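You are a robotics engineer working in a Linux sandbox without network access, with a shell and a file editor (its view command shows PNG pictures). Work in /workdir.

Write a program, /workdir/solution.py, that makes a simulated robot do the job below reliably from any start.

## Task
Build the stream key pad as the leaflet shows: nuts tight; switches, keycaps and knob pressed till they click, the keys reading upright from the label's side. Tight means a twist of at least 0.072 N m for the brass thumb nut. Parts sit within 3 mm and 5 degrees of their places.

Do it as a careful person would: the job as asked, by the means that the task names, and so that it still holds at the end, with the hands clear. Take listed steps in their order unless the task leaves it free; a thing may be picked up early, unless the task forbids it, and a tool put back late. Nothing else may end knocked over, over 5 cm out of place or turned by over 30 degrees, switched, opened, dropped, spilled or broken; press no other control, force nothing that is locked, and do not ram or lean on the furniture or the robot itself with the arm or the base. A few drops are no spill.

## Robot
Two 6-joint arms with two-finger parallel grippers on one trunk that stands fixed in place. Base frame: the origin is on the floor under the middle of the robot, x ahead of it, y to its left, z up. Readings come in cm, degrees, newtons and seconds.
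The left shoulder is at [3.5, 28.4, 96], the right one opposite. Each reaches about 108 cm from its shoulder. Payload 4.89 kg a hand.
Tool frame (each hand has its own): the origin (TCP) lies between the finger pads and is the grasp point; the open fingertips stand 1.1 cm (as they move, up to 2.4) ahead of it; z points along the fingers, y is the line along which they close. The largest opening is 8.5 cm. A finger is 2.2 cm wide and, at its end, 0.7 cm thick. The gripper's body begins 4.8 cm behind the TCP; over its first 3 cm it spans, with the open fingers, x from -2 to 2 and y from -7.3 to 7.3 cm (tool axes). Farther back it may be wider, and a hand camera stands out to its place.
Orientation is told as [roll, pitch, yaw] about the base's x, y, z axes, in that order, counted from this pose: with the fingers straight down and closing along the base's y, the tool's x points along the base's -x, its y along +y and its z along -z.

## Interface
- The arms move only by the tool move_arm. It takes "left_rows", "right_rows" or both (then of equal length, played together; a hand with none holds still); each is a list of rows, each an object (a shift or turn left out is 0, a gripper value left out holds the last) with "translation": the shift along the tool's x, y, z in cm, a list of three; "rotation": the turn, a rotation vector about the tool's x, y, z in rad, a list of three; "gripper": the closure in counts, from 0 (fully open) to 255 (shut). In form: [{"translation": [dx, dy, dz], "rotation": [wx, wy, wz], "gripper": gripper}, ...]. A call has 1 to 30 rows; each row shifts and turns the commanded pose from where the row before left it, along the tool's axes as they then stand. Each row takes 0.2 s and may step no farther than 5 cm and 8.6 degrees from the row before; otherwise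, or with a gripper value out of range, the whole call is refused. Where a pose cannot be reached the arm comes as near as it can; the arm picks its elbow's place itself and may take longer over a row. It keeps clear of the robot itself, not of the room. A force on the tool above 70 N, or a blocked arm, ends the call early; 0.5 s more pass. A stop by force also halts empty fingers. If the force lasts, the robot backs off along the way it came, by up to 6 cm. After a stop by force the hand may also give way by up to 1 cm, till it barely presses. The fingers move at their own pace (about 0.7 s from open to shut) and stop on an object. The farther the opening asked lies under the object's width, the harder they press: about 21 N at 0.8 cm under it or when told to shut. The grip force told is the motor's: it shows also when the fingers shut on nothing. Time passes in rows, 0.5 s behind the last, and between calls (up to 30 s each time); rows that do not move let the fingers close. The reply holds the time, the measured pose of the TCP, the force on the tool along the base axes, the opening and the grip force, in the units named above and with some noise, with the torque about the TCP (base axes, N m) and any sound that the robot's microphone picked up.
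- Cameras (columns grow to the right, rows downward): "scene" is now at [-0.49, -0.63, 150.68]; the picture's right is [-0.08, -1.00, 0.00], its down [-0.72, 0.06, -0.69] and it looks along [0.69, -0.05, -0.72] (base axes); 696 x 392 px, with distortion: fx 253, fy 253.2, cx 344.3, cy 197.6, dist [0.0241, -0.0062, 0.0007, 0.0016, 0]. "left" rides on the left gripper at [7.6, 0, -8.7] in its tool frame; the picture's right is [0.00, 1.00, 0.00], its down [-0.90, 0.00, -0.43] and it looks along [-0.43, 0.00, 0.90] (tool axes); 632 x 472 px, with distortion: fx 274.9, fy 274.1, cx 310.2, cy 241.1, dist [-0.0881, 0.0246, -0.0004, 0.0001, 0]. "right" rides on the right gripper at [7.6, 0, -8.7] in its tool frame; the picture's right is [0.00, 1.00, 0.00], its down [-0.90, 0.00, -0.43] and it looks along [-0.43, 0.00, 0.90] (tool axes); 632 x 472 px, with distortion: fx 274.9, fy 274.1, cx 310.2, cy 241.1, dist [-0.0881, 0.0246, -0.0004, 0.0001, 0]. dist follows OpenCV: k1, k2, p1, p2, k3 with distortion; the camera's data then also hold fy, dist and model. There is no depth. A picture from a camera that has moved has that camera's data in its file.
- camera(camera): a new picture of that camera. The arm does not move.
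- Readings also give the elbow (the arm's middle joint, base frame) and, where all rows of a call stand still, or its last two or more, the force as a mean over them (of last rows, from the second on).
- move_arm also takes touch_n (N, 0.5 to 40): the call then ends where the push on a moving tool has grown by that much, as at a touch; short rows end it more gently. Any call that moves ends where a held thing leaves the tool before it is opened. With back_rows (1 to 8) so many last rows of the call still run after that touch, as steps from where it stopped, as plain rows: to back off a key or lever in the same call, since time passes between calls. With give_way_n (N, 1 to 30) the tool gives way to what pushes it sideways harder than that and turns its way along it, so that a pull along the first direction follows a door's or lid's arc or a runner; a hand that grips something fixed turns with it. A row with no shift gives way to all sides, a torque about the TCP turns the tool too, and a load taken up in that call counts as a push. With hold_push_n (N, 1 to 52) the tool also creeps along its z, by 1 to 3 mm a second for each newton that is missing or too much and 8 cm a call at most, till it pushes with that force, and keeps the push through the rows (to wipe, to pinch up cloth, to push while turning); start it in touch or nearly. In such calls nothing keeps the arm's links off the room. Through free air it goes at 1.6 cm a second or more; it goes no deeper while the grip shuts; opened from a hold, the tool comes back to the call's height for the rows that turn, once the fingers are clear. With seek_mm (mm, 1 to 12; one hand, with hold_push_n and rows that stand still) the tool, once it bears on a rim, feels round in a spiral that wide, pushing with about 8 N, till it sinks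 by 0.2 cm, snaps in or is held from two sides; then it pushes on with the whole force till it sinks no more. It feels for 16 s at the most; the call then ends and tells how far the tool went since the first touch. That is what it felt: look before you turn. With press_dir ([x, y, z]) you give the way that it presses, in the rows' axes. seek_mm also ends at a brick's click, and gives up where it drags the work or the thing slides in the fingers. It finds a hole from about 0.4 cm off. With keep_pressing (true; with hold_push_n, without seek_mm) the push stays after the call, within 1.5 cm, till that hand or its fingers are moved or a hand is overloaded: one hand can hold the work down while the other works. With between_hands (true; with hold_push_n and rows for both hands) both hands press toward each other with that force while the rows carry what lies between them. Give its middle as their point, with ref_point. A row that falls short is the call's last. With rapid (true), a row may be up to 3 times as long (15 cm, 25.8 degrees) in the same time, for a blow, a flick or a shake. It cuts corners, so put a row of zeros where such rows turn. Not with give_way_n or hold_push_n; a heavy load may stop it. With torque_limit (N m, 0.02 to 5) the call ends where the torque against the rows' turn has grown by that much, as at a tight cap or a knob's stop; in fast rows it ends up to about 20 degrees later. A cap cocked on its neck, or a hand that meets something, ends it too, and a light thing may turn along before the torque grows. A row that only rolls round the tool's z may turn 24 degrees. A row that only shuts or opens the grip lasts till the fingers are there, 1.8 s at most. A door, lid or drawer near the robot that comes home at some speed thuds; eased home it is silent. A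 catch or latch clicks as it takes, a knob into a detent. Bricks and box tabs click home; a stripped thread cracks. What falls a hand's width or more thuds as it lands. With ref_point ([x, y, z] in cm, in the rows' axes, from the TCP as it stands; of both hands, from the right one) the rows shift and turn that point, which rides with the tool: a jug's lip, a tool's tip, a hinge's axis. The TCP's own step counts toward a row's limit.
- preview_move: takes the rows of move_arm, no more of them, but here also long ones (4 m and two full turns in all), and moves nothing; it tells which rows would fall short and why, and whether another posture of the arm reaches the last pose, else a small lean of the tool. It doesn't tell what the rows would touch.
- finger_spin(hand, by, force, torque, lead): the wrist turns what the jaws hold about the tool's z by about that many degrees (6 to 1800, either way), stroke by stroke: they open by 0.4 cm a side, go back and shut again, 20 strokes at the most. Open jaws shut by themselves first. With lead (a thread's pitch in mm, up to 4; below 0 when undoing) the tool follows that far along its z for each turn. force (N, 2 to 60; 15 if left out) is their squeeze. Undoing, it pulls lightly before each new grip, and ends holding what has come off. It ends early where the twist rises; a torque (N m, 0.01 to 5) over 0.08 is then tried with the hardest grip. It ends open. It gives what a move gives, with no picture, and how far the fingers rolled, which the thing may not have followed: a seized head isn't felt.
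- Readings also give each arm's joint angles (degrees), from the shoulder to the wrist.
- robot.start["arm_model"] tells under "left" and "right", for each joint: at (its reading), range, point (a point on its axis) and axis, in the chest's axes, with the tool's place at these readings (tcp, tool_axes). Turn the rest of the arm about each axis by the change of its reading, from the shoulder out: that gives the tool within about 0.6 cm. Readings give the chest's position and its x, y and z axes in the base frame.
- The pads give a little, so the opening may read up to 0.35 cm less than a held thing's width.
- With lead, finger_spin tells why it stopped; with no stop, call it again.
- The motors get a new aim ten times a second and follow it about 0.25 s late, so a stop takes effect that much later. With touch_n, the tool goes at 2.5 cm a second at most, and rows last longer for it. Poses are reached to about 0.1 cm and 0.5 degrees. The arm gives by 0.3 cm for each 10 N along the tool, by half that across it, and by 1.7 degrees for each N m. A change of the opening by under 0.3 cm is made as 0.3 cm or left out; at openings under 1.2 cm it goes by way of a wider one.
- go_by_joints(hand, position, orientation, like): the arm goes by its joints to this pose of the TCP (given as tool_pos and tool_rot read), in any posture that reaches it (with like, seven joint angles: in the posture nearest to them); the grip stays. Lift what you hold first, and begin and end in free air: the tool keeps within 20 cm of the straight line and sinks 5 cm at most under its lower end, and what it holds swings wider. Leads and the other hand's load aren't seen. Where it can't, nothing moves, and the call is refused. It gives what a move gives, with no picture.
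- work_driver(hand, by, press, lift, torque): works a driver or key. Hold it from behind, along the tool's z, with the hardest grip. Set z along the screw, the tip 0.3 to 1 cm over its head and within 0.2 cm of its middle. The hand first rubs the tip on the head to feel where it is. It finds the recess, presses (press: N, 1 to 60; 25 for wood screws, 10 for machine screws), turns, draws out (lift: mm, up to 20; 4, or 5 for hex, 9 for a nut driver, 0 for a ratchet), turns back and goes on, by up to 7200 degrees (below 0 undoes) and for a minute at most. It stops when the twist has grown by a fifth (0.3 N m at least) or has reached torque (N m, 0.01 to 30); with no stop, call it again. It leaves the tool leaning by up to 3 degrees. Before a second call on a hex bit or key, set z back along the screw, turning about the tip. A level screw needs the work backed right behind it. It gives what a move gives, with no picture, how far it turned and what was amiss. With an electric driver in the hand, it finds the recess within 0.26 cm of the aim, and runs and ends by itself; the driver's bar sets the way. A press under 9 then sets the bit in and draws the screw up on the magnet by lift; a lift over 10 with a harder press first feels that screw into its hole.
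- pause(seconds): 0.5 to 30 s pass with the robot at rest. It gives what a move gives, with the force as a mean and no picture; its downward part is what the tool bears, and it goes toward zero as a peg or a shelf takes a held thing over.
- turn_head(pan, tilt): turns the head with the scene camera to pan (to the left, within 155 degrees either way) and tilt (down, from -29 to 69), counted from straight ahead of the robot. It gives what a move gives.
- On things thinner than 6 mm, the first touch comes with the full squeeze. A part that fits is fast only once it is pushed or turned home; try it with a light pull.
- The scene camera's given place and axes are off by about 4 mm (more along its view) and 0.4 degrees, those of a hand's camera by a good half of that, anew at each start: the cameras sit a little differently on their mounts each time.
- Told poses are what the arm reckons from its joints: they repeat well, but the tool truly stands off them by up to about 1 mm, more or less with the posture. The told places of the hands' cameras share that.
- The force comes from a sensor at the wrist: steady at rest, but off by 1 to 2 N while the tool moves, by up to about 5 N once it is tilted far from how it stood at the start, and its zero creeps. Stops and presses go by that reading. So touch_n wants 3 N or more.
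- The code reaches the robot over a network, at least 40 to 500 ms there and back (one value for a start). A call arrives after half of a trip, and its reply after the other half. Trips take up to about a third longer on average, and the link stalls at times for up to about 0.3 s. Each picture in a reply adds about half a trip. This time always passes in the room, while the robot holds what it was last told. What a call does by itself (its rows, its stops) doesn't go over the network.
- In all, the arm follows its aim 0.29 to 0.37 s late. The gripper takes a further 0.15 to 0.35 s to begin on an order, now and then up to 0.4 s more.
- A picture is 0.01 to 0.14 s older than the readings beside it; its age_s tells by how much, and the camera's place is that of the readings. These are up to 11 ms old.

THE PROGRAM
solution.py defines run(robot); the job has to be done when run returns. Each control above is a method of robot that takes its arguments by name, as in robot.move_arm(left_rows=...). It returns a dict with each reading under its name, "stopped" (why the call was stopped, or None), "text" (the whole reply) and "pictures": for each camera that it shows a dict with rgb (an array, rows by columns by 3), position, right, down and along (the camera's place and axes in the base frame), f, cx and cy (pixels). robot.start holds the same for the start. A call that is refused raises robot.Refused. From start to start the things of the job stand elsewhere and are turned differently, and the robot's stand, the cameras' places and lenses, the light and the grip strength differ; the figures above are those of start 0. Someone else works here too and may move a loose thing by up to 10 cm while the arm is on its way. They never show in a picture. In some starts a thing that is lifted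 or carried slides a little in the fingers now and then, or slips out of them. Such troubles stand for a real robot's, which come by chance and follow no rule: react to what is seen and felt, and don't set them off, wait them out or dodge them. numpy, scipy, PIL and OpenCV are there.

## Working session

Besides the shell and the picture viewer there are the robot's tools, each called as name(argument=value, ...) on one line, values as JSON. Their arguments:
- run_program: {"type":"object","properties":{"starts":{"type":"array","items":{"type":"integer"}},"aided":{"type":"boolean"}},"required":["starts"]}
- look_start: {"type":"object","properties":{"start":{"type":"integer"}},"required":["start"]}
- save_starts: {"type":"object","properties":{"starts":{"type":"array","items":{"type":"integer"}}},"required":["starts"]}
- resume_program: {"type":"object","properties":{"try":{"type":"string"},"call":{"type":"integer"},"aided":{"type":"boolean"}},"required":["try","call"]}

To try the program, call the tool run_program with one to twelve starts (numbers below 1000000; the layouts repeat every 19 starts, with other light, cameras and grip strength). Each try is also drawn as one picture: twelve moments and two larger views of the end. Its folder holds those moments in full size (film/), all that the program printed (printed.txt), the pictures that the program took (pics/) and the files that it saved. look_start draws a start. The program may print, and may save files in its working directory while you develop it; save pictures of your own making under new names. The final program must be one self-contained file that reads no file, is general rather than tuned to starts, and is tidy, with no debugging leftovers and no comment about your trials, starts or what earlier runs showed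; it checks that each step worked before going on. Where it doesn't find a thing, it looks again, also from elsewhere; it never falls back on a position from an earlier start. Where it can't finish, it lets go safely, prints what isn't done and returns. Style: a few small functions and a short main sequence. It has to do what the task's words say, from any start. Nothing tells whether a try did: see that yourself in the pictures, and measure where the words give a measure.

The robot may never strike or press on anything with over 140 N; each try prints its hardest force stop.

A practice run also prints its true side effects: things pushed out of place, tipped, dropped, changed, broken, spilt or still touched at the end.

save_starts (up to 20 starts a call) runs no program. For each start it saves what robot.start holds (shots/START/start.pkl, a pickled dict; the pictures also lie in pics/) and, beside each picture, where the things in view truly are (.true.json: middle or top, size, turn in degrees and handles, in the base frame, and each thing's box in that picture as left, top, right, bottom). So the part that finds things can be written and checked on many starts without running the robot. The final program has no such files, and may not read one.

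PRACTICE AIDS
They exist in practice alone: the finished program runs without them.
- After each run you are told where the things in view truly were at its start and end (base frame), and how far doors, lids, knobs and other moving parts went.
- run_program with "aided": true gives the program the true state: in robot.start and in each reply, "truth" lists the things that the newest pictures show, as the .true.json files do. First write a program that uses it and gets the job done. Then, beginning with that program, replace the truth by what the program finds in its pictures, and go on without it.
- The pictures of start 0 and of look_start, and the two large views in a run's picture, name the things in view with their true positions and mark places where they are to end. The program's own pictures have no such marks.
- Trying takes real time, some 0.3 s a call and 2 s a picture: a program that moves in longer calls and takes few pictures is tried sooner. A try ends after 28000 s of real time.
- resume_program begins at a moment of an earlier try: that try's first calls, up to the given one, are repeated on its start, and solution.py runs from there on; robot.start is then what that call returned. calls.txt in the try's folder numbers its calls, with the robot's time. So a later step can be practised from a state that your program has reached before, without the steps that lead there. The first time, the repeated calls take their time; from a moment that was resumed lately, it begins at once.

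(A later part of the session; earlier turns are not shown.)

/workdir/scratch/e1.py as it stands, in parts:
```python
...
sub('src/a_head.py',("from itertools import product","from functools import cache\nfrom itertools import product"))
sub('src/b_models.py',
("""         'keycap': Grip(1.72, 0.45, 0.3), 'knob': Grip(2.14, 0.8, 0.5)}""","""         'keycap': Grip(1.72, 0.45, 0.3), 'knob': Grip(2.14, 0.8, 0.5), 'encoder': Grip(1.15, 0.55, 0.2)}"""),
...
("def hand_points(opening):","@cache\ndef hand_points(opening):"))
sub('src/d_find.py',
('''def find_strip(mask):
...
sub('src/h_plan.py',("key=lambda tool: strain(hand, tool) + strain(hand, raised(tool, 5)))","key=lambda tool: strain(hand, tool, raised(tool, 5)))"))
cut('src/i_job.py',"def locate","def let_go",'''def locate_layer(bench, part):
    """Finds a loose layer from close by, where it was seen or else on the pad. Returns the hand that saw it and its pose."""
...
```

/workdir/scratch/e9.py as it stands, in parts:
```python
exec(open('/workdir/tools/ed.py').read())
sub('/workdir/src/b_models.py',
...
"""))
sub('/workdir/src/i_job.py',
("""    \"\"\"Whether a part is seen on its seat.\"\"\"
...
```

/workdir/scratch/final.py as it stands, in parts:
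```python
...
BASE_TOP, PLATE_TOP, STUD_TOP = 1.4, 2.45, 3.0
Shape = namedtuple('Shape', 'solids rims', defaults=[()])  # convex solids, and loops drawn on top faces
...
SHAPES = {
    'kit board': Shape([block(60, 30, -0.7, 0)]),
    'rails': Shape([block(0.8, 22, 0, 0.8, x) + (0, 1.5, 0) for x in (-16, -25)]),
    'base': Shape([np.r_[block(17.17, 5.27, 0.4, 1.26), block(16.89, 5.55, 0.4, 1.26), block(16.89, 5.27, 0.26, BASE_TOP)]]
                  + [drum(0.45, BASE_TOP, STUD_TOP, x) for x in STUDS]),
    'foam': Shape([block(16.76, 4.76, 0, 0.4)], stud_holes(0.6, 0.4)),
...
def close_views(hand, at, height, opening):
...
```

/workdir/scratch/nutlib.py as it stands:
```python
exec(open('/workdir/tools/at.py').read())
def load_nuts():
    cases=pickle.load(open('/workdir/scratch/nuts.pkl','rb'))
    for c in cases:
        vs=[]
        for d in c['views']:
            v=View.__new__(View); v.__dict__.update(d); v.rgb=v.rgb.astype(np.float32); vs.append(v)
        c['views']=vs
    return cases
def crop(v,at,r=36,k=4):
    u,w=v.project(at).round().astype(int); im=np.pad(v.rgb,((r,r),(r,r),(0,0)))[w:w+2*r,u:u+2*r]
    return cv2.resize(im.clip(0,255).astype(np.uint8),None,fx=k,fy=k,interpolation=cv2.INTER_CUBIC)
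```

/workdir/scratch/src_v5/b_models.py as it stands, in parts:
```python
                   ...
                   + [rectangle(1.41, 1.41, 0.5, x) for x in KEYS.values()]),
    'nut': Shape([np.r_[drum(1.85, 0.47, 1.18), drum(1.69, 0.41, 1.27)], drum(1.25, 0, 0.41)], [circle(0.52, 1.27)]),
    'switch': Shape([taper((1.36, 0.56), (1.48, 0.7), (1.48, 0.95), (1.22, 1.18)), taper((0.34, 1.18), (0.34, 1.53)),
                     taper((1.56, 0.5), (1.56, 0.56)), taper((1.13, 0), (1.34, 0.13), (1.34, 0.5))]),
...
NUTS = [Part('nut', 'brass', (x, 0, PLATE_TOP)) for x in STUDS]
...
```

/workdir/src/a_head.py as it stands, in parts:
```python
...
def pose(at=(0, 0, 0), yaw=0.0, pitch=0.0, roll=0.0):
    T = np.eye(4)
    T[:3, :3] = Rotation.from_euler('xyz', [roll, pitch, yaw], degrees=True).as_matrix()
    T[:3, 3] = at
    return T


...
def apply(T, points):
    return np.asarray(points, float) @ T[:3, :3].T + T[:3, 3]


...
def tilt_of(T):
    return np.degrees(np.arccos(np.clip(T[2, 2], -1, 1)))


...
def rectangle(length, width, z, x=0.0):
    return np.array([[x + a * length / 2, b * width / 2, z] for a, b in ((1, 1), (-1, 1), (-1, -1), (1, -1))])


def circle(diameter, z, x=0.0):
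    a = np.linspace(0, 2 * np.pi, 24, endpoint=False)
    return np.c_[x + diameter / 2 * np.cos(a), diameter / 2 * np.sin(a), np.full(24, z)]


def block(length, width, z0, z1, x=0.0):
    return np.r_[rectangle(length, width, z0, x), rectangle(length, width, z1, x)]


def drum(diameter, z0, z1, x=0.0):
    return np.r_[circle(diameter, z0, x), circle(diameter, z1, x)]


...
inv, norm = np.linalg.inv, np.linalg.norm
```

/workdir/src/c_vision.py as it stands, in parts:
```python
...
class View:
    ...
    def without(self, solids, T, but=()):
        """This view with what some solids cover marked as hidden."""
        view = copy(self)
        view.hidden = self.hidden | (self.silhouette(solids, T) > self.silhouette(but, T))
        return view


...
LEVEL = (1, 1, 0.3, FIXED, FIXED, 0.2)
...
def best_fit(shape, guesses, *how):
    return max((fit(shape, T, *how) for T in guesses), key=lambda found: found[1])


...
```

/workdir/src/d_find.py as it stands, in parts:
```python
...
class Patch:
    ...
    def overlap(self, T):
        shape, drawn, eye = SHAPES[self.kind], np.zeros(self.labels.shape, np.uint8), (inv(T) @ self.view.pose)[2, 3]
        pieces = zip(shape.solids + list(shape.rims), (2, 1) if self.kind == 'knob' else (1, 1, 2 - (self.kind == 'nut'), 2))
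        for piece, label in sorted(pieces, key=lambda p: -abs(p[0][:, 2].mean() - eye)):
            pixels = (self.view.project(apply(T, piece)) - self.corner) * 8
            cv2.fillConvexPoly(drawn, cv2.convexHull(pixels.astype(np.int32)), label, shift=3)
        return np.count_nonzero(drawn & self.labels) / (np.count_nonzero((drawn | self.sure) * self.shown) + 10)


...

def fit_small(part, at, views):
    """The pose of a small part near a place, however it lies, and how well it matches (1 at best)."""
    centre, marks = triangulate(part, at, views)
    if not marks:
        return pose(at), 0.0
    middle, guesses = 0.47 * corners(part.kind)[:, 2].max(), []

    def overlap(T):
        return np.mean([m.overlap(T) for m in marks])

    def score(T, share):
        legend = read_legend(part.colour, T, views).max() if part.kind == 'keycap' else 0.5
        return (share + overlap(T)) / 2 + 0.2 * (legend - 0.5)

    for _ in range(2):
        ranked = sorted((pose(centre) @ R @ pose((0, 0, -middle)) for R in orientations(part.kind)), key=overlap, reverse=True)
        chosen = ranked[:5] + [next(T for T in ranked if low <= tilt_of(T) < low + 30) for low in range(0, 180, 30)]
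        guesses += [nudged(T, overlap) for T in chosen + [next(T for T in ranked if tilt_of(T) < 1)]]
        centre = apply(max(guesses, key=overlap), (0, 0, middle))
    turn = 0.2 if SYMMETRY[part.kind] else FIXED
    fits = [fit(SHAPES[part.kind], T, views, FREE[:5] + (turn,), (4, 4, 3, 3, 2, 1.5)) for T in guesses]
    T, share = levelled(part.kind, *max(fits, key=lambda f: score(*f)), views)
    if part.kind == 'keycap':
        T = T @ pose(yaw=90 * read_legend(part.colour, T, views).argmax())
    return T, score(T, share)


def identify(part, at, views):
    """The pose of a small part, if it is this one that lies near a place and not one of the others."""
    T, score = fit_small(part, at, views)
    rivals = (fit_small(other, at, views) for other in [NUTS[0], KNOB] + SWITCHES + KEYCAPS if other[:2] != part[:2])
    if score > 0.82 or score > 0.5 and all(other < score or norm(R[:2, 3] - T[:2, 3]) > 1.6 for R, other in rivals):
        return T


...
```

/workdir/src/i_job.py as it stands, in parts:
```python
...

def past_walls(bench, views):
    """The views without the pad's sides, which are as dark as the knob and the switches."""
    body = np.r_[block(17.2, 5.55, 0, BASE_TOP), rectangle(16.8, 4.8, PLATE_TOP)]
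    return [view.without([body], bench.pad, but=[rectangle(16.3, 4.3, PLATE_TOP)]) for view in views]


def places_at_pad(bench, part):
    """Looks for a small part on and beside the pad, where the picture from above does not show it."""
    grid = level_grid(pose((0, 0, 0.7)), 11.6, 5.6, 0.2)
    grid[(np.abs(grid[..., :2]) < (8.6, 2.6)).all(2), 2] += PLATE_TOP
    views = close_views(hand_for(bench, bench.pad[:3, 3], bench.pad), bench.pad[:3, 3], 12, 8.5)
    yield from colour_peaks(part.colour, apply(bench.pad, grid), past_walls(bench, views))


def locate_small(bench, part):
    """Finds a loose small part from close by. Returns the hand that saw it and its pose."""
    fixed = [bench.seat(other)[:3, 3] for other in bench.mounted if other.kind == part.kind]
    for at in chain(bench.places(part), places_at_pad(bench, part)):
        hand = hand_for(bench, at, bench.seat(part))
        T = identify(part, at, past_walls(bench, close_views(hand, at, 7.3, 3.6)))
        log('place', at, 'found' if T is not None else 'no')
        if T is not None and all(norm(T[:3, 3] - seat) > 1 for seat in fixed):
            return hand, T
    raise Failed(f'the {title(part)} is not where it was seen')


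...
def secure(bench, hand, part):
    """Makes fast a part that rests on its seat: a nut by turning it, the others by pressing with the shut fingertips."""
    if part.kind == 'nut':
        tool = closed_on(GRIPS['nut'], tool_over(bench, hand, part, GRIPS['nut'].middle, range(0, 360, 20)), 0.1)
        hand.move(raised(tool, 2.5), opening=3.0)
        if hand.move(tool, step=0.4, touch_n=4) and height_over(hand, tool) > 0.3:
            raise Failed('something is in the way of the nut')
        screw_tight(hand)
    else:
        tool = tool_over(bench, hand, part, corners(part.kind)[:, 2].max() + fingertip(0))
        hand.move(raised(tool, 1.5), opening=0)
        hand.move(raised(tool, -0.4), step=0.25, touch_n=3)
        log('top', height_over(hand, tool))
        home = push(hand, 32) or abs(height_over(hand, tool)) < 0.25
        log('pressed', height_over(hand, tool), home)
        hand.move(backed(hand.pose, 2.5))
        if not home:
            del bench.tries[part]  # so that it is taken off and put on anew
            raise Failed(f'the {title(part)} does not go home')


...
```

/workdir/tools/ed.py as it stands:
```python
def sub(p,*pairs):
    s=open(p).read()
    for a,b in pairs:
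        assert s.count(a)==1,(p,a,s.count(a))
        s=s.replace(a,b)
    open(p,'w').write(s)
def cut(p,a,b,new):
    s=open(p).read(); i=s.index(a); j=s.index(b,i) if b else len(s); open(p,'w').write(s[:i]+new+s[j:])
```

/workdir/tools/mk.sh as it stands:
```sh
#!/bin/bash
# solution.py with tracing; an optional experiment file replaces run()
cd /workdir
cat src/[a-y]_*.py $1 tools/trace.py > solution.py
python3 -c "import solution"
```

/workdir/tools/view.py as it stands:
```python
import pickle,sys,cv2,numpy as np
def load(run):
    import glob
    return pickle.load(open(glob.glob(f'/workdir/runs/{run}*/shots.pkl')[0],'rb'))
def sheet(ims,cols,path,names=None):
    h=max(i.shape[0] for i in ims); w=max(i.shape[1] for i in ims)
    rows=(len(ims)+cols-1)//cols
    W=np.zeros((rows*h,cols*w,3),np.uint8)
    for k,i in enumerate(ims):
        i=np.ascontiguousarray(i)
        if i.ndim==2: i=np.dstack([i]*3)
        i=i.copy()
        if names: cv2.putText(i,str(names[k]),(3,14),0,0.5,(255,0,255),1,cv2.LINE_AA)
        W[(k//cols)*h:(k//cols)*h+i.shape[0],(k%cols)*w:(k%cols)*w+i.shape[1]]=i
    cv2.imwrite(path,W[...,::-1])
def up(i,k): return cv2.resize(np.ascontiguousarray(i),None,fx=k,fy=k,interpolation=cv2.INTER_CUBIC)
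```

View /workdir/scratch/a.png

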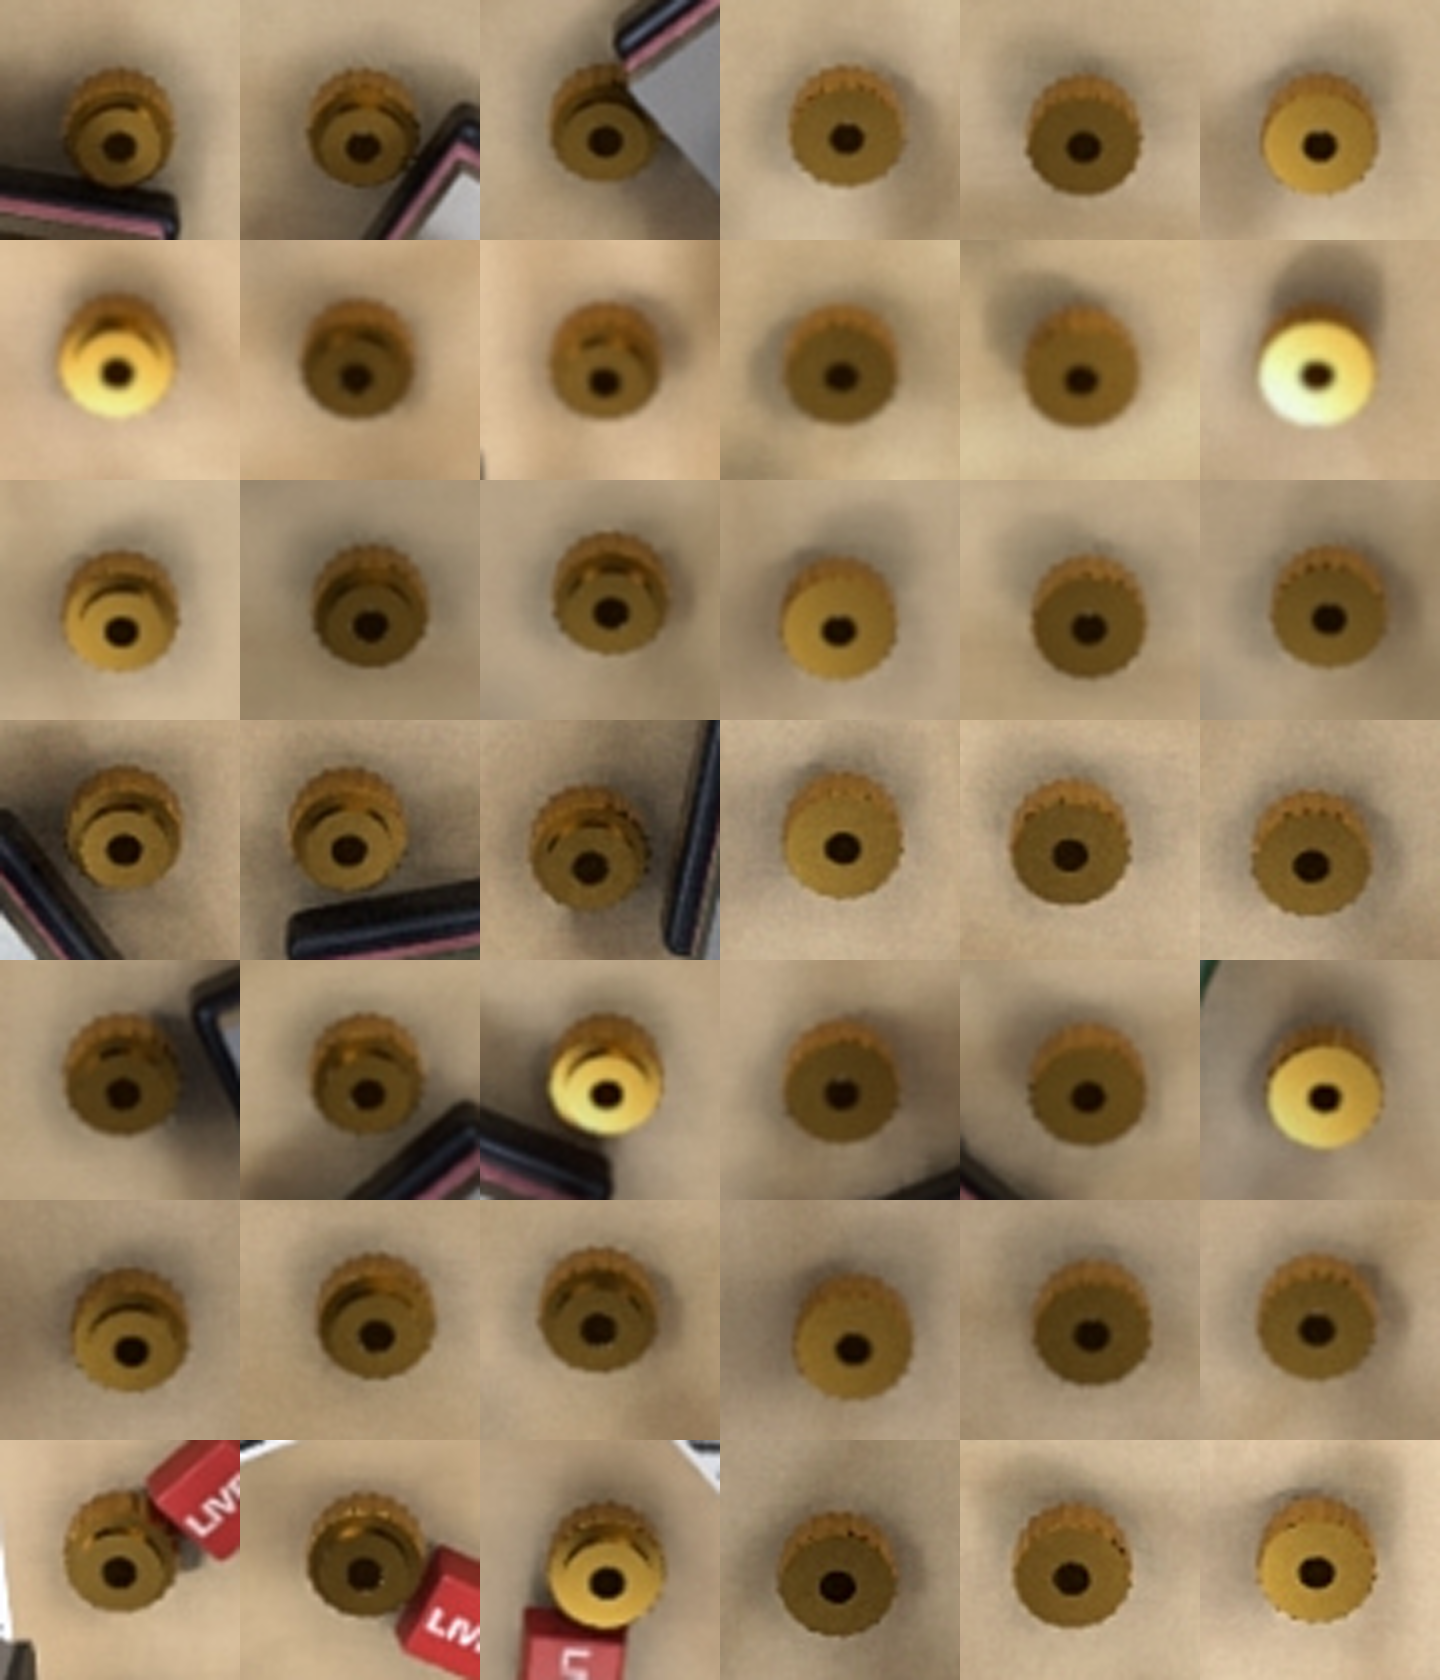

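```bash
cd /workdir && cat tools/dev.py | head -20; cat > scratch/t82.py <<'E'
exec(open('/workdir/scratch/nutlib.py').read())
C=load_nuts()
S=SHAPES['nut']; S2=Shape(S.solids,[circle(0.52,1.27),circle(0.52,0)])
for i,c in enumerate(C):
    tr=c['truth']
    if c['tilt']>10 and not (tr and tr['tilt'] in (0,180)): continue
    vs=c['views']; P=c['P'] if c['tilt']<10 else np.array(tr['centre'])-(0,0,0.6)
    up=best_fit(S2,[pose(P+(0,0,dz)) for dz in (0,0.2,-0.2)],vs,LEVEL,(4,4,3,3,2,1.5))
    dn=best_fit(S2,[pose(P+(0,0,1.27+dz),roll=180) for dz in (0,0.2,0.4)],vs,LEVEL,(4,4,3,3,2,1.5))
    print(i,c['run'][-3:],tr and tr['tilt'],'up %.2f z %.2f'%(up[1],up[0][2,3]),'down %.2f z %.2f'%(dn[1],dn[0][2,3]-1.27),'diff %.2f'%(up[1]-dn[1]),'<<<<' if tr and tr['tilt']==180 else '')
E
python3 scratch/t82.py
```

```text
import sys,glob,json,time; sys.path.insert(0,'/workdir/tools')
from view import *
for _f in sorted(glob.glob('/workdir/src/*.py')): exec(compile(open(_f).read(),_f,'exec'))
np.set_printoptions(precision=3,suppress=True,linewidth=170)
def draw(view, items, k=5, h=None, mask=False):
    uv=np.concatenate([view.project(apply(T,outline(s,T,view)[0])) for s,T in items])
    ok=view.shows(uv); H,W=view.rgb.shape[:2]
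    if h=='all': lo=np.array([0,0]); hi=np.array([W,H])
    elif h: c=uv.mean(0).astype(int); lo=np.clip(c-h,0,[W-10,H-10]); hi=np.maximum(c+h,lo+10)
    else: lo=np.clip(uv.min(0).astype(int)-10,0,[W-10,H-10]); hi=np.maximum(uv.max(0).astype(int)+10,lo+10)
    rgb=view.rgb.clip(0,255).astype(np.uint8).copy()
    if mask: rgb[(view.hidden-cv2.erode(view.hidden,np.ones((3,3))))>0]=(255,0,255)
    im=up(rgb[lo[1]:hi[1],lo[0]:hi[0]],k)
    for u in (uv[ok]-lo+0.5)*k-0.5: cv2.circle(im,tuple(np.round(u).astype(int)),1 if k>2 else 0,(0,255,255),-1)
    return im[::-1,::-1]
def show(T): return f'{T[:3,3]} yaw {yaw_of(T):.2f} tilt {tilt_of(T):.2f}'
def views(run):
    out=[]
    for s in load(run):
        p=dict(s['pic']); p['rgb']=cv2.imdecode(np.frombuffer(s['png'],np.uint8),1)
0 114 None up 0.92 z 72.74 down 0.56 z 73.13 diff 0.36 
1 114 None up 0.95 z 71.98 down 0.58 z 72.36 diff 0.37 
2 114 None up 0.93 z 72.64 down 0.57 z 73.02 diff 0.36 
3 115 None up 0.89 z 72.72 down 0.56 z 73.10 diff 0.32 
4 115 None up 0.93 z 72.02 down 0.59 z 72.38 diff 0.34 
5 116 None up 0.90 z 72.72 down 0.54 z 73.11 diff 0.36 
7 116 None up 0.86 z 72.58 down 0.58 z 72.98 diff 0.29 
8 117 None up 0.89 z 72.06 down 0.57 z 72.46 diff 0.32 
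9 117 None up 0.92 z 72.06 down 0.56 z 72.36 diff 0.36 
10 117 None up 0.94 z 72.75 down 0.60 z 73.14 diff 0.34 
11 118 None up 0.90 z 71.91 down 0.56 z 72.30 diff 0.33 
12 118 None up 0.92 z 71.90 down 0.58 z 72.28 diff 0.34 
13 118 None up 0.93 z 72.59 down 0.57 z 72.98 diff 0.35 
14 119 None up 0.90 z 72.72 down 0.54 z 73.11 diff 0.36 
15 119 None up 0.91 z 72.04 down 0.56 z 72.43 diff 0.35 
16 119 None up 0.91 z 72.75 down 0.54 z 73.15 diff 0.37 
17 120 None up 0.90 z 72.61 down 0.56 z 73.00 diff 0.34 
18 120 None up 0.90 z 72.60 down 0.56 z 73.00 diff 0.34 
19 121 None up 0.89 z 72.71 down 0.53 z 73.11 diff 0.36 
20 121 None up 0.89 z 71.96 down 0.53 z 72.35 diff 0.36 
21 122 None up 0.93 z 72.74 down 0.56 z 73.13 diff 0.37 
22 122 None up 0.92 z 72.70 down 0.55 z 73.09 diff 0.37 
23 123 None up 0.91 z 71.97 down 0.59 z 72.37 diff 0.32 
24 123 None up 0.92 z 71.94 down 0.60 z 72.34 diff 0.32 
25 124 None up 0.84 z 72.70 down 0.52 z 73.10 diff 0.32 
27 124 None up 0.91 z 72.54 down 0.57 z 72.94 diff 0.34 
28 125 None up 0.85 z 72.69 down 0.51 z 73.08 diff 0.33 
29 125 None up 0.82 z 72.01 down 0.48 z 72.35 diff 0.34 
30 125 None up 0.82 z 72.69 down 0.51 z 73.09 diff 0.31 
33 115 None up 0.89 z 72.75 down 0.54 z 73.14 diff 0.34 
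34 126 0 up 0.92 z 72.81 down 0.58 z 73.21 diff 0.35 
35 126 0 up 0.92 z 72.79 down 0.56 z 73.18 diff 0.35 
36 126 0 up 0.85 z 72.10 down 0.50 z 72.45 diff 0.35 
37 126 0 up 0.94 z 72.76 down 0.57 z 73.15 diff 0.36 
38 126 0 up 0.92 z 75.23 down 0.57 z 75.62 diff 0.35 
39 126 180 up 0.72 z 72.50 down 0.77 z 72.88 diff -0.05 <<<<
40 126 180 up 0.82 z 72.52 down 0.78 z 72.89 diff 0.03 <<<<
41 126 180 up 0.67 z 74.69 down 0.65 z 75.08 diff 0.02 <<<<
42 126 180 up 0.78 z 72.25 down 0.70 z 72.63 diff 0.08 <<<<
43 126 180 up 0.76 z 72.25 down 0.70 z 72.65 diff 0.06 <<<<
44 126 180 up 0.76 z 74.71 down 0.70 z 75.10 diff 0.06 <<<<
45 126 180 up 0.76 z 72.27 down 0.69 z 72.66 diff 0.07 <<<<
46 126 180 up 0.73 z 74.72 down 0.67 z 75.12 diff 0.06 <<<<
47 126 180 up 0.81 z 72.52 down 0.77 z 72.89 diff 0.04 <<<<
49 127 0 up 0.92 z 72.82 down 0.56 z 73.21 diff 0.37 
50 127 0 up 0.90 z 72.14 down 0.55 z 72.52 diff 0.35 
51 127 180 up 0.81 z 72.48 down 0.75 z 72.84 diff 0.05 <<<<
52 127 0 up 0.82 z 72.82 down 0.50 z 73.21 diff 0.32 
53 128 0 up 0.91 z 72.04 down 0.55 z 72.43 diff 0.36 
54 128 0 up 0.82 z 71.83 down 0.50 z 72.15 diff 0.32 
55 128 0 up 0.80 z 72.52 down 0.51 z 72.92 diff 0.29 
56 128 0 up 0.80 z 74.98 down 0.50 z 75.38 diff 0.31 
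58 128 0 up 0.84 z 72.53 down 0.52 z 72.93 diff 0.32 
59 129 0 up 0.80 z 72.68 down 0.50 z 73.09 diff 0.30 
60 129 0 up 0.82 z 72.60 down 0.49 z 73.00 diff 0.32 
61 129 0 up 0.84 z 72.68 down 0.51 z 73.07 diff 0.33 
62 130 0 up 0.93 z 72.67 down 0.60 z 73.06 diff 0.32 
63 130 0 up 0.92 z 72.67 down 0.58 z 73.07 diff 0.34 
64 130 180 up 0.73 z 72.36 down 0.78 z 72.71 diff -0.05 <<<<
65 130 0 up 0.91 z 72.67 down 0.57 z 73.06 diff 0.34 
66 130 0 up 0.90 z 76.29 down 0.57 z 76.69 diff 0.33 
69 131 0 up 0.84 z 71.87 down 0.54 z 72.25 diff 0.30 
70 131 0 up 0.80 z 72.56 down 0.51 z 72.96 diff 0.29 
71 131 0 up 0.82 z 74.98 down 0.51 z 75.39 diff 0.31 
73 131 0 up 0.80 z 72.60 down 0.50 z 72.99 diff 0.30 
74 131 180 up 0.68 z 72.24 down 0.67 z 72.61 diff 0.01 <<<<
75 131 180 up 0.73 z 72.28 down 0.70 z 72.65 diff 0.02 <<<<
76 131 0 up 0.79 z 72.55 down 0.51 z 72.94 diff 0.28 
77 132 0 up 0.85 z 71.97 down 0.53 z 72.38 diff 0.32 
78 132 0 up 0.91 z 72.64 down 0.57 z 73.03 diff 0.34 
79 132 0 up 0.87 z 72.65 down 0.55 z 73.06 diff 0.33 
80 132 0 up 0.89 z 72.12 down 0.56 z 72.51 diff 0.33 
81 132 0 up 0.91 z 72.77 down 0.55 z 73.15 diff 0.36 
82 132 180 up 0.80 z 72.49 down 0.75 z 72.85 diff 0.05 <<<<
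83 133 0 up 0.90 z 72.68 down 0.58 z 73.07 diff 0.32 
84 133 0 up 0.90 z 71.99 down 0.59 z 72.37 diff 0.31 
85 133 0 up 0.87 z 72.69 down 0.56 z 73.08 diff 0.31 
86 133 180 up 0.79 z 72.31 down 0.76 z 72.68 diff 0.03 <<<<
87 133 180 up 0.83 z 72.31 down 0.77 z 72.69 diff 0.05 <<<<
```

```bash
cd /workdir && cp -r src scratch/src_v6 && cat > scratch/e2.py <<'E'
exec(open('/workdir/tools/ed.py').read())
sub('b_models.py', "drum(1.25, 0, 0.41)], [circle(0.52, 1.27)]),", "drum(1.25, 0, 0.41)],\n                 [circle(0.52, 1.27), circle(0.52, 0)]),")
sub('d_find.py', """        pieces = zip(shape.solids + list(shape.rims), (2, 1) if self.kind == 'knob' else (1, 1, 2 - (self.kind == 'nut'), 2))
""", """        pieces = zip(shape.solids + list(shape.rims), {'knob': (2, 1), 'switch': (1, 1, 2, 2)}.get(self.kind, (1, 1)))
""")
sub('d_find.py', """def fit_small(part, at, views):""", """def turned_over(T, share, views):
    \"\"\"Takes a nut as lying on its head where that fits nearly as well, as the collar's edge hardly shows against the head.\"\"\"
    over = best_fit(SHAPES['nut'], [T @ pose((0, 0, z), roll=180) for z in (1.5, 1.7)], views, LEVEL, (4, 3, 2, 1.5))
    return (over[0], share) if tilt_of(T) < 14 and over[1] > share - 0.18 else (T, share)


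def fit_small(part, at, views):""")
sub('d_find.py', """    if part.kind == 'keycap':
        T = T @ pose(yaw=90 * read_legend""", """    if part.kind == 'nut':
        T, share = turned_over(T, share, views)
    if part.kind == 'keycap':
        T = T @ pose(yaw=90 * read_legend""")
E
python3 scratch/e2.py; cat > scratch/t83.py <<'E'
exec(open('/workdir/scratch/nutlib.py').read())
C=load_nuts()
for i,c in enumerate(C):
    tr=c['truth']
    if not tr and c['tilt']==0 and i%4: continue
    if i%2!=int(sys.argv[1]): continue
    T,q=fit_small(NUTS[0],c['at'],c['views'])
    e=norm(apply(T,(0,0,0.62))-tr['centre']) if tr else -1
    print(i,c['run'][-3:],tr and tr['tilt'],'old',c['tilt'],'new %.1f'%tilt_of(T),'q %.2f err %.2f'%(q,e),'BAD' if tr and abs(tilt_of(T)-tr['tilt'])>15 else '',flush=True)
E
(python3 scratch/t83.py 0 > scratch/o0.txt & python3 scratch/t83.py 1 > scratch/o1.txt; wait); cat scratch/o0.txt scratch/o1.txt | sort -n
```

```text
31 115 None old 88.8 new 88.7 q 0.82 err -1.00 
35 126 0 old 0.0 new 0.0 q 0.91 err 0.14 
37 126 0 old 0.0 new 0.0 q 0.93 err 0.16 
39 126 180 old 0.0 new 175.6 q 0.84 err 0.29 
41 126 180 old 48.8 new 0.0 q 0.68 err 0.49 BAD
43 126 180 old 0.0 new 0.0 q 0.77 err 0.43 BAD
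45 126 180 old 0.0 new 0.0 q 0.77 err 0.41 BAD
47 126 180 old 0.0 new 0.0 q 0.86 err 0.17 BAD
49 127 0 old 0.0 new 0.0 q 0.92 err 0.20 
51 127 180 old 0.0 new 0.0 q 0.86 err 0.27 BAD
53 128 0 old 0.0 new 0.0 q 0.85 err 0.19 
55 128 0 old 0.0 new 0.0 q 0.77 err 0.17 
57 128 90 old 87.5 new 86.8 q 0.86 err 0.18 
59 129 0 old 0.0 new 0.0 q 0.84 err 0.19 
61 129 0 old 0.0 new 0.0 q 0.88 err 0.06 
63 130 0 old 0.0 new 0.0 q 0.91 err 0.21 
65 130 0 old 0.0 new 0.0 q 0.92 err 0.22 
67 130 90 old 162.7 new 43.9 q 0.63 err 0.60 BAD
69 131 0 old 0.0 new 0.0 q 0.69 err 0.16 
71 131 0 old 0.0 new 0.0 q 0.81 err 0.11 
73 131 0 old 0.0 new 0.0 q 0.86 err 0.27 
75 131 180 old 0.0 new 0.0 q 0.78 err 0.42 BAD
77 132 0 old 0.0 new 0.0 q 0.72 err 0.05 
79 132 0 old 0.0 new 0.0 q 0.86 err 0.12 
81 132 0 old 0.0 new 0.0 q 0.92 err 0.24 
83 133 0 old 0.0 new 0.0 q 0.91 err 0.16 
85 133 0 old 0.0 new 0.0 q 0.91 err 0.12 
87 133 180 old 0.0 new 0.0 q 0.85 err 0.38 BADTraceback (most recent call last):
  File "/workdir/scratch/e2.py", line 2, in <module>
    sub('b_models.py', "drum(1.25, 0, 0.41)], [circle(0.52, 1.27)]),", "drum(1.25, 0, 0.41)],\n                 [circle(0.52, 1.27), circle(0.52, 0)]),")
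    ~~~^^^^^^^^^^^^^^^^^^^^^^^^^^^^^^^^^^^^^^^^^^^^^^^^^^^^^^^^^^^^^^^^^^^^^^^^^^^^^^^^^^^^^^^^^^^^^^^^^^^^^^^^^^^^^^^^^^^^^^^^^^^^^^^^^^^^^^^^^^^^^^^^^^
  File "<string>", line 2, in sub
FileNotFoundError: [Errno 2] No such file or directory: 'b_models.py'
Traceback (most recent call last):
  File "/workdir/scratch/t83.py", line 7, in <module>
    T,q=fit_small(NUTS[0],c['at'],c['views'])
        ~~~~~~~~~^^^^^^^^^^^^^^^^^^^^^^^^^^^^
  File "/workdir/src/d_find.py", line 240, in fit_small
    centre, marks = triangulate(part, at, views)
                    ~~~~~~~~~~~^^^^^^^^^^^^^^^^^
  File "/workdir/src/d_find.py", line 227, in triangulate
    marks = [m for m in (Patch(part, view, at) for view in views) if m.body.any()]
                        ^^^^^^^^^^^^^^^^^^^^^^^^^^^^^^^^^^^^^^^^^
  File "/workdir/src/d_find.py", line 227, in <genexpr>
    marks = [m for m in (Patch(part, view, at) for view in views) if m.body.any()]
                         ~~~~~^^^^^^^^^^^^^^^^
  File "/workdir/src/d_find.py", line 158, in __init__
    reach = int(2.4 * view.focal[0] / norm(view.pose[:3, 3] - at))
                                           ~~~~~~~~~~~~~~~~~^~~~
TypeError: unsupported operand type(s) for -: 'float' and 'NoneType'
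```

```bash
cd /workdir && cat tools/ed.py; sed -i "s#^exec(open('/workdir/tools/ed.py').read())#import os; os.chdir('/workdir/src'); exec(open('/workdir/tools/ed.py').read())#" scratch/e2.py; python3 scratch/e2.py; sed -i "s/c\['at'\],c/c['at'] if c['at'] is not None else c['P'],c/" scratch/t83.py;  (python3 scratch/t83.py 0 > scratch/o0.txt & python3 scratch/t83.py 1 > scratch/o1.txt; wait); cat scratch/o0.txt scratch/o1.txt | sort -n
```

```text
def sub(p,*pairs):
    s=open(p).read()
    for a,b in pairs:
        assert s.count(a)==1,(p,a,s.count(a))
        s=s.replace(a,b)
    open(p,'w').write(s)
def cut(p,a,b,new):
    s=open(p).read(); i=s.index(a); j=s.index(b,i) if b else len(s); open(p,'w').write(s[:i]+new+s[j:])
0 114 None old 0.0 new 0.0 q 0.91 err -1.00 
4 115 None old 0.0 new 0.0 q 0.88 err -1.00 
6 116 None old 45.6 new 45.3 q 0.80 err -1.00 
8 117 None old 0.0 new 0.0 q 0.84 err -1.00 
12 118 None old 0.0 new 0.0 q 0.87 err -1.00 
16 119 None old 0.0 new 0.0 q 0.92 err -1.00 
20 121 None old 0.0 new 0.0 q 0.71 err -1.00 
24 123 None old 0.0 new 0.0 q 0.84 err -1.00 
26 124 None old 47.5 new 47.5 q 0.82 err -1.00 
28 125 None old 0.0 new 0.0 q 0.89 err -1.00 
31 115 None old 88.8 new 88.7 q 0.82 err -1.00 
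32 115 None old 87.5 new 87.3 q 0.86 err -1.00 
34 126 0 old 0.0 new 0.0 q 0.84 err 0.17 
35 126 0 old 0.0 new 0.0 q 0.91 err 0.14 
36 126 0 old 0.0 new 0.0 q 0.74 err 0.12 
37 126 0 old 0.0 new 0.0 q 0.93 err 0.16 
38 126 0 old 0.0 new 0.0 q 0.88 err 0.18 
39 126 180 old 0.0 new 175.6 q 0.84 err 0.29 
40 126 180 old 0.0 new 0.0 q 0.87 err 0.18 BAD
41 126 180 old 48.8 new 0.0 q 0.68 err 0.49 BAD
42 126 180 old 0.0 new 0.0 q 0.82 err 0.44 BAD
43 126 180 old 0.0 new 0.0 q 0.77 err 0.43 BAD
44 126 180 old 0.0 new 0.0 q 0.70 err 0.47 BAD
45 126 180 old 0.0 new 0.0 q 0.77 err 0.41 BAD
46 126 180 old 0.0 new 0.0 q 0.68 err 0.47 BAD
47 126 180 old 0.0 new 0.0 q 0.86 err 0.17 BAD
48 127 47 old 44.6 new 45.8 q 0.82 err 0.19 
49 127 0 old 0.0 new 0.0 q 0.92 err 0.20 
50 127 0 old 0.0 new 0.0 q 0.83 err 0.23 
51 127 180 old 0.0 new 0.0 q 0.86 err 0.27 BAD
52 127 0 old 0.0 new 0.0 q 0.88 err 0.22 
53 128 0 old 0.0 new 0.0 q 0.85 err 0.19 
54 128 0 old 0.0 new 0.0 q 0.79 err 0.18 
55 128 0 old 0.0 new 0.0 q 0.77 err 0.17 
56 128 0 old 0.0 new 0.0 q 0.75 err 0.20 
57 128 90 old 87.5 new 86.8 q 0.86 err 0.18 
58 128 0 old 0.0 new 0.0 q 0.85 err 0.17 
59 129 0 old 0.0 new 0.0 q 0.84 err 0.19 
60 129 0 old 0.0 new 0.0 q 0.78 err 0.12 
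61 129 0 old 0.0 new 0.0 q 0.88 err 0.06 
62 130 0 old 0.0 new 0.0 q 0.91 err 0.26 
63 130 0 old 0.0 new 0.0 q 0.91 err 0.21 
64 130 180 old 0.0 new 0.0 q 0.84 err 0.40 BAD
65 130 0 old 0.0 new 0.0 q 0.92 err 0.22 
66 130 0 old 73.4 new 0.0 q 0.83 err 0.23 
67 130 90 old 162.7 new 43.9 q 0.63 err 0.60 BAD
68 131 17 old 13.5 new 14.4 q 0.80 err 0.23 
69 131 0 old 0.0 new 0.0 q 0.69 err 0.16 
70 131 0 old 0.0 new 0.0 q 0.76 err 0.14 
71 131 0 old 0.0 new 0.0 q 0.81 err 0.11 
72 131 90 old 90.8 new 90.8 q 0.78 err 0.29 
73 131 0 old 0.0 new 0.0 q 0.86 err 0.27 
74 131 180 old 0.0 new 0.0 q 0.77 err 0.45 BAD
75 131 180 old 0.0 new 0.0 q 0.78 err 0.42 BAD
76 131 0 old 0.0 new 0.0 q 0.83 err 0.14 
77 132 0 old 0.0 new 0.0 q 0.72 err 0.05 
78 132 0 old 0.0 new 0.0 q 0.80 err 0.10 
79 132 0 old 0.0 new 0.0 q 0.86 err 0.12 
80 132 0 old 0.0 new 0.0 q 0.81 err 0.24 
81 132 0 old 0.0 new 0.0 q 0.92 err 0.24 
82 132 180 old 0.0 new 0.0 q 0.86 err 0.29 BAD
83 133 0 old 0.0 new 0.0 q 0.91 err 0.16 
84 133 0 old 0.0 new 0.0 q 0.83 err 0.14 
85 133 0 old 0.0 new 0.0 q 0.91 err 0.12 
86 133 180 old 0.0 new 0.0 q 0.85 err 0.38 BAD
87 133 180 old 0.0 new 0.0 q 0.85 err 0.38 BADTraceback (most recent call last):
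  File "/workdir/scratch/e2.py", line 2, in <module>
    sub('b_models.py', "drum(1.25, 0, 0.41)], [circle(0.52, 1.27)]),", "drum(1.25, 0, 0.41)],\n                 [circle(0.52, 1.27), circle(0.52, 0)]),")
    ~~~^^^^^^^^^^^^^^^^^^^^^^^^^^^^^^^^^^^^^^^^^^^^^^^^^^^^^^^^^^^^^^^^^^^^^^^^^^^^^^^^^^^^^^^^^^^^^^^^^^^^^^^^^^^^^^^^^^^^^^^^^^^^^^^^^^^^^^^^^^^^^^^^^^
  File "<string>", line 3, in sub
ValueError: too many values to unpack (expected 2)
```

```bash
cd /workdir && cat >> tools/ed.py <<'E'
def s(f,a,b): sub('/workdir/src/'+f,(a,b))
E
sed -i "s/^sub(/s(/" scratch/e2.py && cat >> scratch/e2.py <<'E'
s('d_find.py', '''def identify(part, at, views):
    """The pose of a small part, if it is this one that lies near a place and not one of the others."""
    T, score = fit_small(part, at, views)
    rivals = (fit_small(other, at, views) for other''', '''def past_walls(part, pad, views):
    """The views, for a dark part without the pad's sides, which are as dark."""
    body = np.r_[block(17.2, 5.55, 0, BASE_TOP), rectangle(16.8, 4.8, PLATE_TOP)]
    return [view.without([body], pad, but=[rectangle(16.3, 4.3, PLATE_TOP)]) if part.kind in ('switch', 'knob') else view
            for view in views]


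def identify(part, at, pad, views):
    """The pose of a small part, if it is this one that lies near a place and not one of the others."""
    T, score = fit_small(part, at, past_walls(part, pad, views))
    rivals = (fit_small(other, at, past_walls(other, pad, views))
              for other''')
cut('/workdir/src/i_job.py','def past_walls','def places_at_pad','')
s('i_job.py','past_walls(bench, views))','past_walls(part, bench.pad, views))')
s('i_job.py','identify(part, at, past_walls(bench, close_views(hand, at, 7.3, 3.6)))','identify(part, at, bench.pad, close_views(hand, at, 7.3, 3.6))')
E
python3 scratch/e2.py && (python3 scratch/t83.py 0 > scratch/o0.txt & python3 scratch/t83.py 1 > scratch/o1.txt; wait); cat scratch/o0.txt scratch/o1.txt | sort -n | awk '$3!=0 || /BAD/ || $7!="0.0"'; grep -n "identify\|fit_small" tools/*.py tools/*.sh
```

```text
0 114 None old 0.0 new 0.0 q 0.91 err -1.00 
4 115 None old 0.0 new 0.0 q 0.88 err -1.00 
6 116 None old 45.6 new 45.3 q 0.80 err -1.00 
8 117 None old 0.0 new 0.0 q 0.84 err -1.00 
12 118 None old 0.0 new 0.0 q 0.87 err -1.00 
16 119 None old 0.0 new 0.0 q 0.92 err -1.00 
20 121 None old 0.0 new 0.0 q 0.71 err -1.00 
24 123 None old 0.0 new 0.0 q 0.84 err -1.00 
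26 124 None old 47.5 new 47.5 q 0.82 err -1.00 
28 125 None old 0.0 new 0.0 q 0.89 err -1.00 
31 115 None old 88.8 new 89.0 q 0.82 err -1.00 
32 115 None old 87.5 new 87.5 q 0.86 err -1.00 
39 126 180 old 0.0 new 177.7 q 0.83 err 0.26 
40 126 180 old 0.0 new 180.0 q 0.87 err 0.26 
41 126 180 old 48.8 new 180.0 q 0.68 err 0.10 
42 126 180 old 0.0 new 180.0 q 0.82 err 0.07 
43 126 180 old 0.0 new 180.0 q 0.76 err 0.04 
44 126 180 old 0.0 new 180.0 q 0.70 err 0.05 
45 126 180 old 0.0 new 180.0 q 0.77 err 0.03 
46 126 180 old 0.0 new 180.0 q 0.68 err 0.08 
47 126 180 old 0.0 new 180.0 q 0.86 err 0.25 
48 127 47 old 44.6 new 45.8 q 0.82 err 0.19 
51 127 180 old 0.0 new 180.0 q 0.87 err 0.26 
57 128 90 old 87.5 new 86.8 q 0.85 err 0.18 
64 130 180 old 0.0 new 178.9 q 0.86 err 0.25 
67 130 90 old 162.7 new 43.9 q 0.63 err 0.60 BAD
68 131 17 old 13.5 new 14.4 q 0.80 err 0.23 
72 131 90 old 90.8 new 90.8 q 0.78 err 0.29 
74 131 180 old 0.0 new 180.0 q 0.77 err 0.06 
75 131 180 old 0.0 new 180.0 q 0.78 err 0.07 
82 132 180 old 0.0 new 180.0 q 0.86 err 0.29 
86 133 180 old 0.0 new 180.0 q 0.85 err 0.10 
87 133 180 old 0.0 new 180.0 q 0.85 err 0.12 
tools/trace.py:49:_fit_small = fit_small
tools/trace.py:50:def fit_small(part, at, views):
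tools/trace.py:51:    T, q = _fit_small(part, at, views)
```

```bash
cd /workdir && cat tools/resume0.py; sed -n 60,120p tools/trace.py; grep -n "STEP\|TROUBLE\|grasp \|place" runs/024_start128/log.txt | cut -c1-170 | sed -n '20,140p' | awk 'NR<25 || NR>70'
```

```text
# resume0.py run step [extra.py]: like resume.py, but from any call within a step: begins with a new survey
import sys,pickle,zlib,base64,subprocess,numpy as np
run,step=sys.argv[1],int(sys.argv[2]); last=int(sys.argv[3]); extra=open(sys.argv[4]).read() if len(sys.argv)>4 else ''
S=pickle.load(open(f'/workdir/runs/{run}/shots.pkl','rb'))
cal={s['side']:(s['err'].tolist(),s['gain'].tolist()) for s in S}
L=[l for l in open(f'/workdir/runs/{run}/log.txt') if l.startswith('pad ')][-1]
import re,json
m=re.match(r'pad (\[.*\]) y(\S+)',L)
open('/workdir/scratch/exp.py','w').write(f'''

def prepare(bench): pass
def run(robot):
    bench = Bench(robot)
    for h in bench.hands:
        h.mount_error, h.gain = map(np.array, {cal!r}[h.side]); h.calibrated = True
    bench.mounted = list(dict.fromkeys(p for f, p in STEPS[:{step}]))
    bench.pad, bench.ready = pose({m[1]}, {m[2]}), True
    bench.working = min(bench.hands, key=lambda h: h.pose[2, 3])
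    prepare(bench)
    try:
        for step, part in STEPS[{step}:{last}+1]:
            persist(bench, step, part)
        print('done')
    except Failed as trouble:
        print('not done', trouble)
    park(bench.working)
'''+extra)
subprocess.run(['/workdir/tools/mk.sh','scratch/exp.py'])
    if bench.picture is not None:
        st = {k: v for k, v in bench.__dict__.items() if k not in ('hands', 'working')}
        st['picture'] = bench.picture.clip(0, 255).round().astype(np.uint8)
        for k in ('loose', 'homes', 'tries'): st[k] = {tuple(p): v for p, v in st[k].items()}
        st['mounted'] = [tuple(p) for p in st['mounted']]
        hs = [{k: h.__dict__[k] for k in ('mount_error', 'gain', 'offset', 'calibrated')} for h in bench.hands]
        _STATES.append(dict(call=_N[0], step=STEPS.index((step, part)), state=_pk.dumps((st, hs, bench.hands.index(bench.working)))))
    log('STEP', STEPS.index((step, part)), title(part), 'call', _N[0], 'clock', bench.working.reply['clock'] if bench.working else 0)
    return _persist(bench, step, part)
_run = run
def run(robot):
    t = _tm.time()
    try: _run(_Robot(robot))
    except Exception:
        import traceback; _LOG.append(traceback.format_exc()); print(traceback.format_exc()[-600:])
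    finally:
        _LOG.append(f'real {_tm.time() - t:.0f}')
        open('log.txt', 'w').write('\n'.join(_LOG) + '\n'); _pk.dump(_SHOTS, open('shots.pkl', 'wb')); _pk.dump(_STATES, open('states.pkl', 'wb'))
370:grasp nut left [73.82, 5.29, 74.98] y2.2 t0.0 cost 1.25 open 3.25 turn 340 [-0.0, 0.0, 2.65, 0.0, -0.0, 40.0]
380:TROUBLE Failed('drop')
424:place [76.21, -19.39, 73.1] no
432:place [70.09, -3.58, 73.1] found
433:grasp nut right [70.13, -3.4, 73.71] y16.3 t87.5 cost 24.03 open 3.25 turn None [-1.71, 0.01, 1.39, -0.2, -72.51, -0.25]
455:place [67.87, 1.59, 73.49] found
456:grasp nut left [67.57, 1.42, 72.52] y52.1 t0.0 cost 0.00 open 3.25 turn 100 [0.0, 0.0, 2.65, -0.0, -0.0, -80.01]
485:STEP 5 red switch call 379 clock 969.00
495:place [71.09, -16.95, 73.1] found
496:grasp red switch right [70.63, -16.74, 72.78] y50.0 t0.0 cost 0.59 open 2.90 turn 90 [-0.0, 0.0, 3.06, -0.0, -0.0, -90.01]
506:TROUBLE Failed('drop')
541:STEP 6 blue switch call 425 clock 1040.20
558:place [69.47, -12.93, 73.1] found
559:grasp blue switch right [69.04, -12.73, 72.76] y40.2 t0.0 cost 0.45 open 2.90 turn 0 [-0.0, 0.0, 3.06, 0.0, -0.0, -0.0]
569:TROUBLE Failed('drop')
618:place [80.26, -2.56, 73.1] no
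635:place [75.43, 12.43, 73.1] found
636:grasp blue switch left [74.68, 13.03, 73.43] y116.1 t100.8 cost 44.38 open 3.20 turn None [-2.02, 0.05, 0.29, -87.84, -68.77, 71.47]
663:place [76.73, 15.96, 73.8] found
664:grasp blue switch left [77.28, 16.61, 73.43] y100.9 t100.4 cost 21.28 open 2.90 turn None [-2.12, 0.14, 1.56, -101.67, 2.59, 144.09]
691:place [76.37, 16.27, 73.37] found
692:grasp blue switch left [76.69, 16.49, 72.55] y136.2 t0.0 cost 0.33 open 2.90 turn 90 [0.0, -0.0, 3.06, -0.0, -0.0, -90.01]
724:STEP 7 yellow switch call 546 clock 1273.50
734:place [76.29, -19.42, 73.1] found
1559:place [69.96, -8.61, 73.1] no
1569:place [94.03, -5.88, 73.1] no
1592:place [69.75, 5.52, 73.28] found
1593:grasp yellow switch left [69.68, 5.65, 72.58] y39.6 t0.0 cost 15.78 open 1.90 turn 0 [0.0, -0.0, 3.06, -0.0, -0.0, 0.0]
1597:TROUBLE Failed('something is in the way of the yellow switch')
1651:place [69.87, -8.74, 73.1] no
1661:place [93.98, -6.22, 73.1] no
1684:place [69.75, 5.53, 73.28] no
1693:place [77.2, 3.51, 75.73] no
1702:place [67.13, 14.08, 75.73] no
1703:TROUBLE Failed('the yellow switch is not where it was seen')
1754:place [69.89, -8.79, 73.1] no
1764:place [93.96, -6.03, 73.1] no
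1787:place [69.74, 5.52, 73.27] found
1788:grasp yellow switch left [69.68, 5.66, 72.56] y39.6 t0.0 cost 16.70 open 2.90 turn None [-1.77, 0.0, 2.57, 68.89, -0.0, -166.31]
1815:place [77.97, 14.91, 73.2] found
1816:grasp yellow switch left [77.99, 14.87, 72.53] y-139.0 t0.0 cost 0.16 open 2.90 turn 270 [-0.0, 0.0, 3.06, 0.0, -0.0, 90.01]
1848:STEP 8 red keycap call 1324 clock 2702.50
1858:place [69.14, -3.75, 73.1] found
1859:grasp red keycap right [68.88, -3.61, 72.8] y-161.9 t0.0 cost 0.73 open 3.12 turn 0 [0.0, -0.0, 2.55, 0.0, 0.0, 180.01]
1869:TROUBLE Failed('drop')
1911:place [68.6, 3.03, 73.1] found
1912:grasp red keycap left [68.13, 3.43, 73.41] y66.9 t96.4 cost 20.74 open 3.12 turn None [-2.15, 0.12, 1.39, -96.89, 2.37, 148.08]
1932:place [74.93, 17.79, 73.43] found
1933:grasp red keycap left [75.29, 18.1, 72.59] y137.3 t0.0 cost 1.55 open 3.12 turn 0 [0.0, -0.0, 2.55, -0.0, -0.0, 0.0]
1965:STEP 9 blue keycap call 1415 clock 2863.90
1975:place [80.27, -2.51, 73.1] found
1976:grasp blue keycap right [79.96, -2.33, 72.81] y-40.5 t0.0 cost 0.64 open 3.12 turn 0 [0.0, 0.0, 2.55, -0.0, -0.0, 0.0]
1986:TROUBLE Failed('drop')
2040:place [70.73, 10.34, 75.79] found
2041:grasp blue keycap left [71.48, 10.38, 75.43] y-27.7 t137.2 cost 50.88 open 3.12 turn None [-1.48, -0.59, -1.28, 155.87, 7.36, -57.81]
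2045:TROUBLE Failed('something is in the way of the blue keycap')
2102:place [70.75, 10.34, 75.77] found
2103:grasp blue keycap left [71.07, 11.05, 75.04] y108.2 t119.5 cost 51.54 open 3.12 turn None [-2.14, 0.73, -0.83, -143.98, 11.63, 81.63]
2107:TROUBLE Failed('something is in the way of the blue keycap')
2165:place [70.89, 10.48, 75.76] found
2166:grasp blue keycap left [71.22, 10.35, 75.82] y-129.1 t135.0 cost 56.61 open 3.12 turn None [-0.85, 1.63, -1.39, -114.88, 101.14, 59.12]
2172:TROUBLE Failed('the fingers missed the blue keycap')
2230:place [70.76, 10.35, 75.76] found
2231:grasp blue keycap left [71.43, 10.49, 75.56] y-126.8 t87.9 cost 45.07 open 3.12 turn None [-1.41, 2.18, 0.54, -91.03, 48.16, 93.18]
2237:TROUBLE Failed('the fingers missed the blue keycap')
2294:place [70.75, 10.35, 75.79] found
2295:grasp blue keycap left [71.2, 11.06, 75.6] y152.4 t121.6 cost 55.45 open 3.12 turn None [-1.76, -0.34, -0.65, 150.25, 6.79, -83.11]
2299:TROUBLE Failed('something is in the way of the blue keycap')
2356:place [70.75, 10.35, 75.78] found
2357:grasp blue keycap left [71.01, 10.98, 75.24] y107.2 t118.6 cost 71.81 open 3.12 turn None [-1.95, 0.68, -0.68, -143.0, 12.12, 82.56]
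2361:TROUBLE Failed('something is in the way of the blue keycap')
2418:place [70.9, 10.49, 75.78] found
2419:grasp blue keycap left [71.65, 10.9, 75.7] y-126.9 t166.7 cost 82.17 open 3.40 turn None [-1.97, 0.08, -1.42, 15.13, -142.89, -12.12]
2423:TROUBLE Failed('something is in the way of the blue keycap')
2481:place [70.76, 10.34, 75.78] found
```

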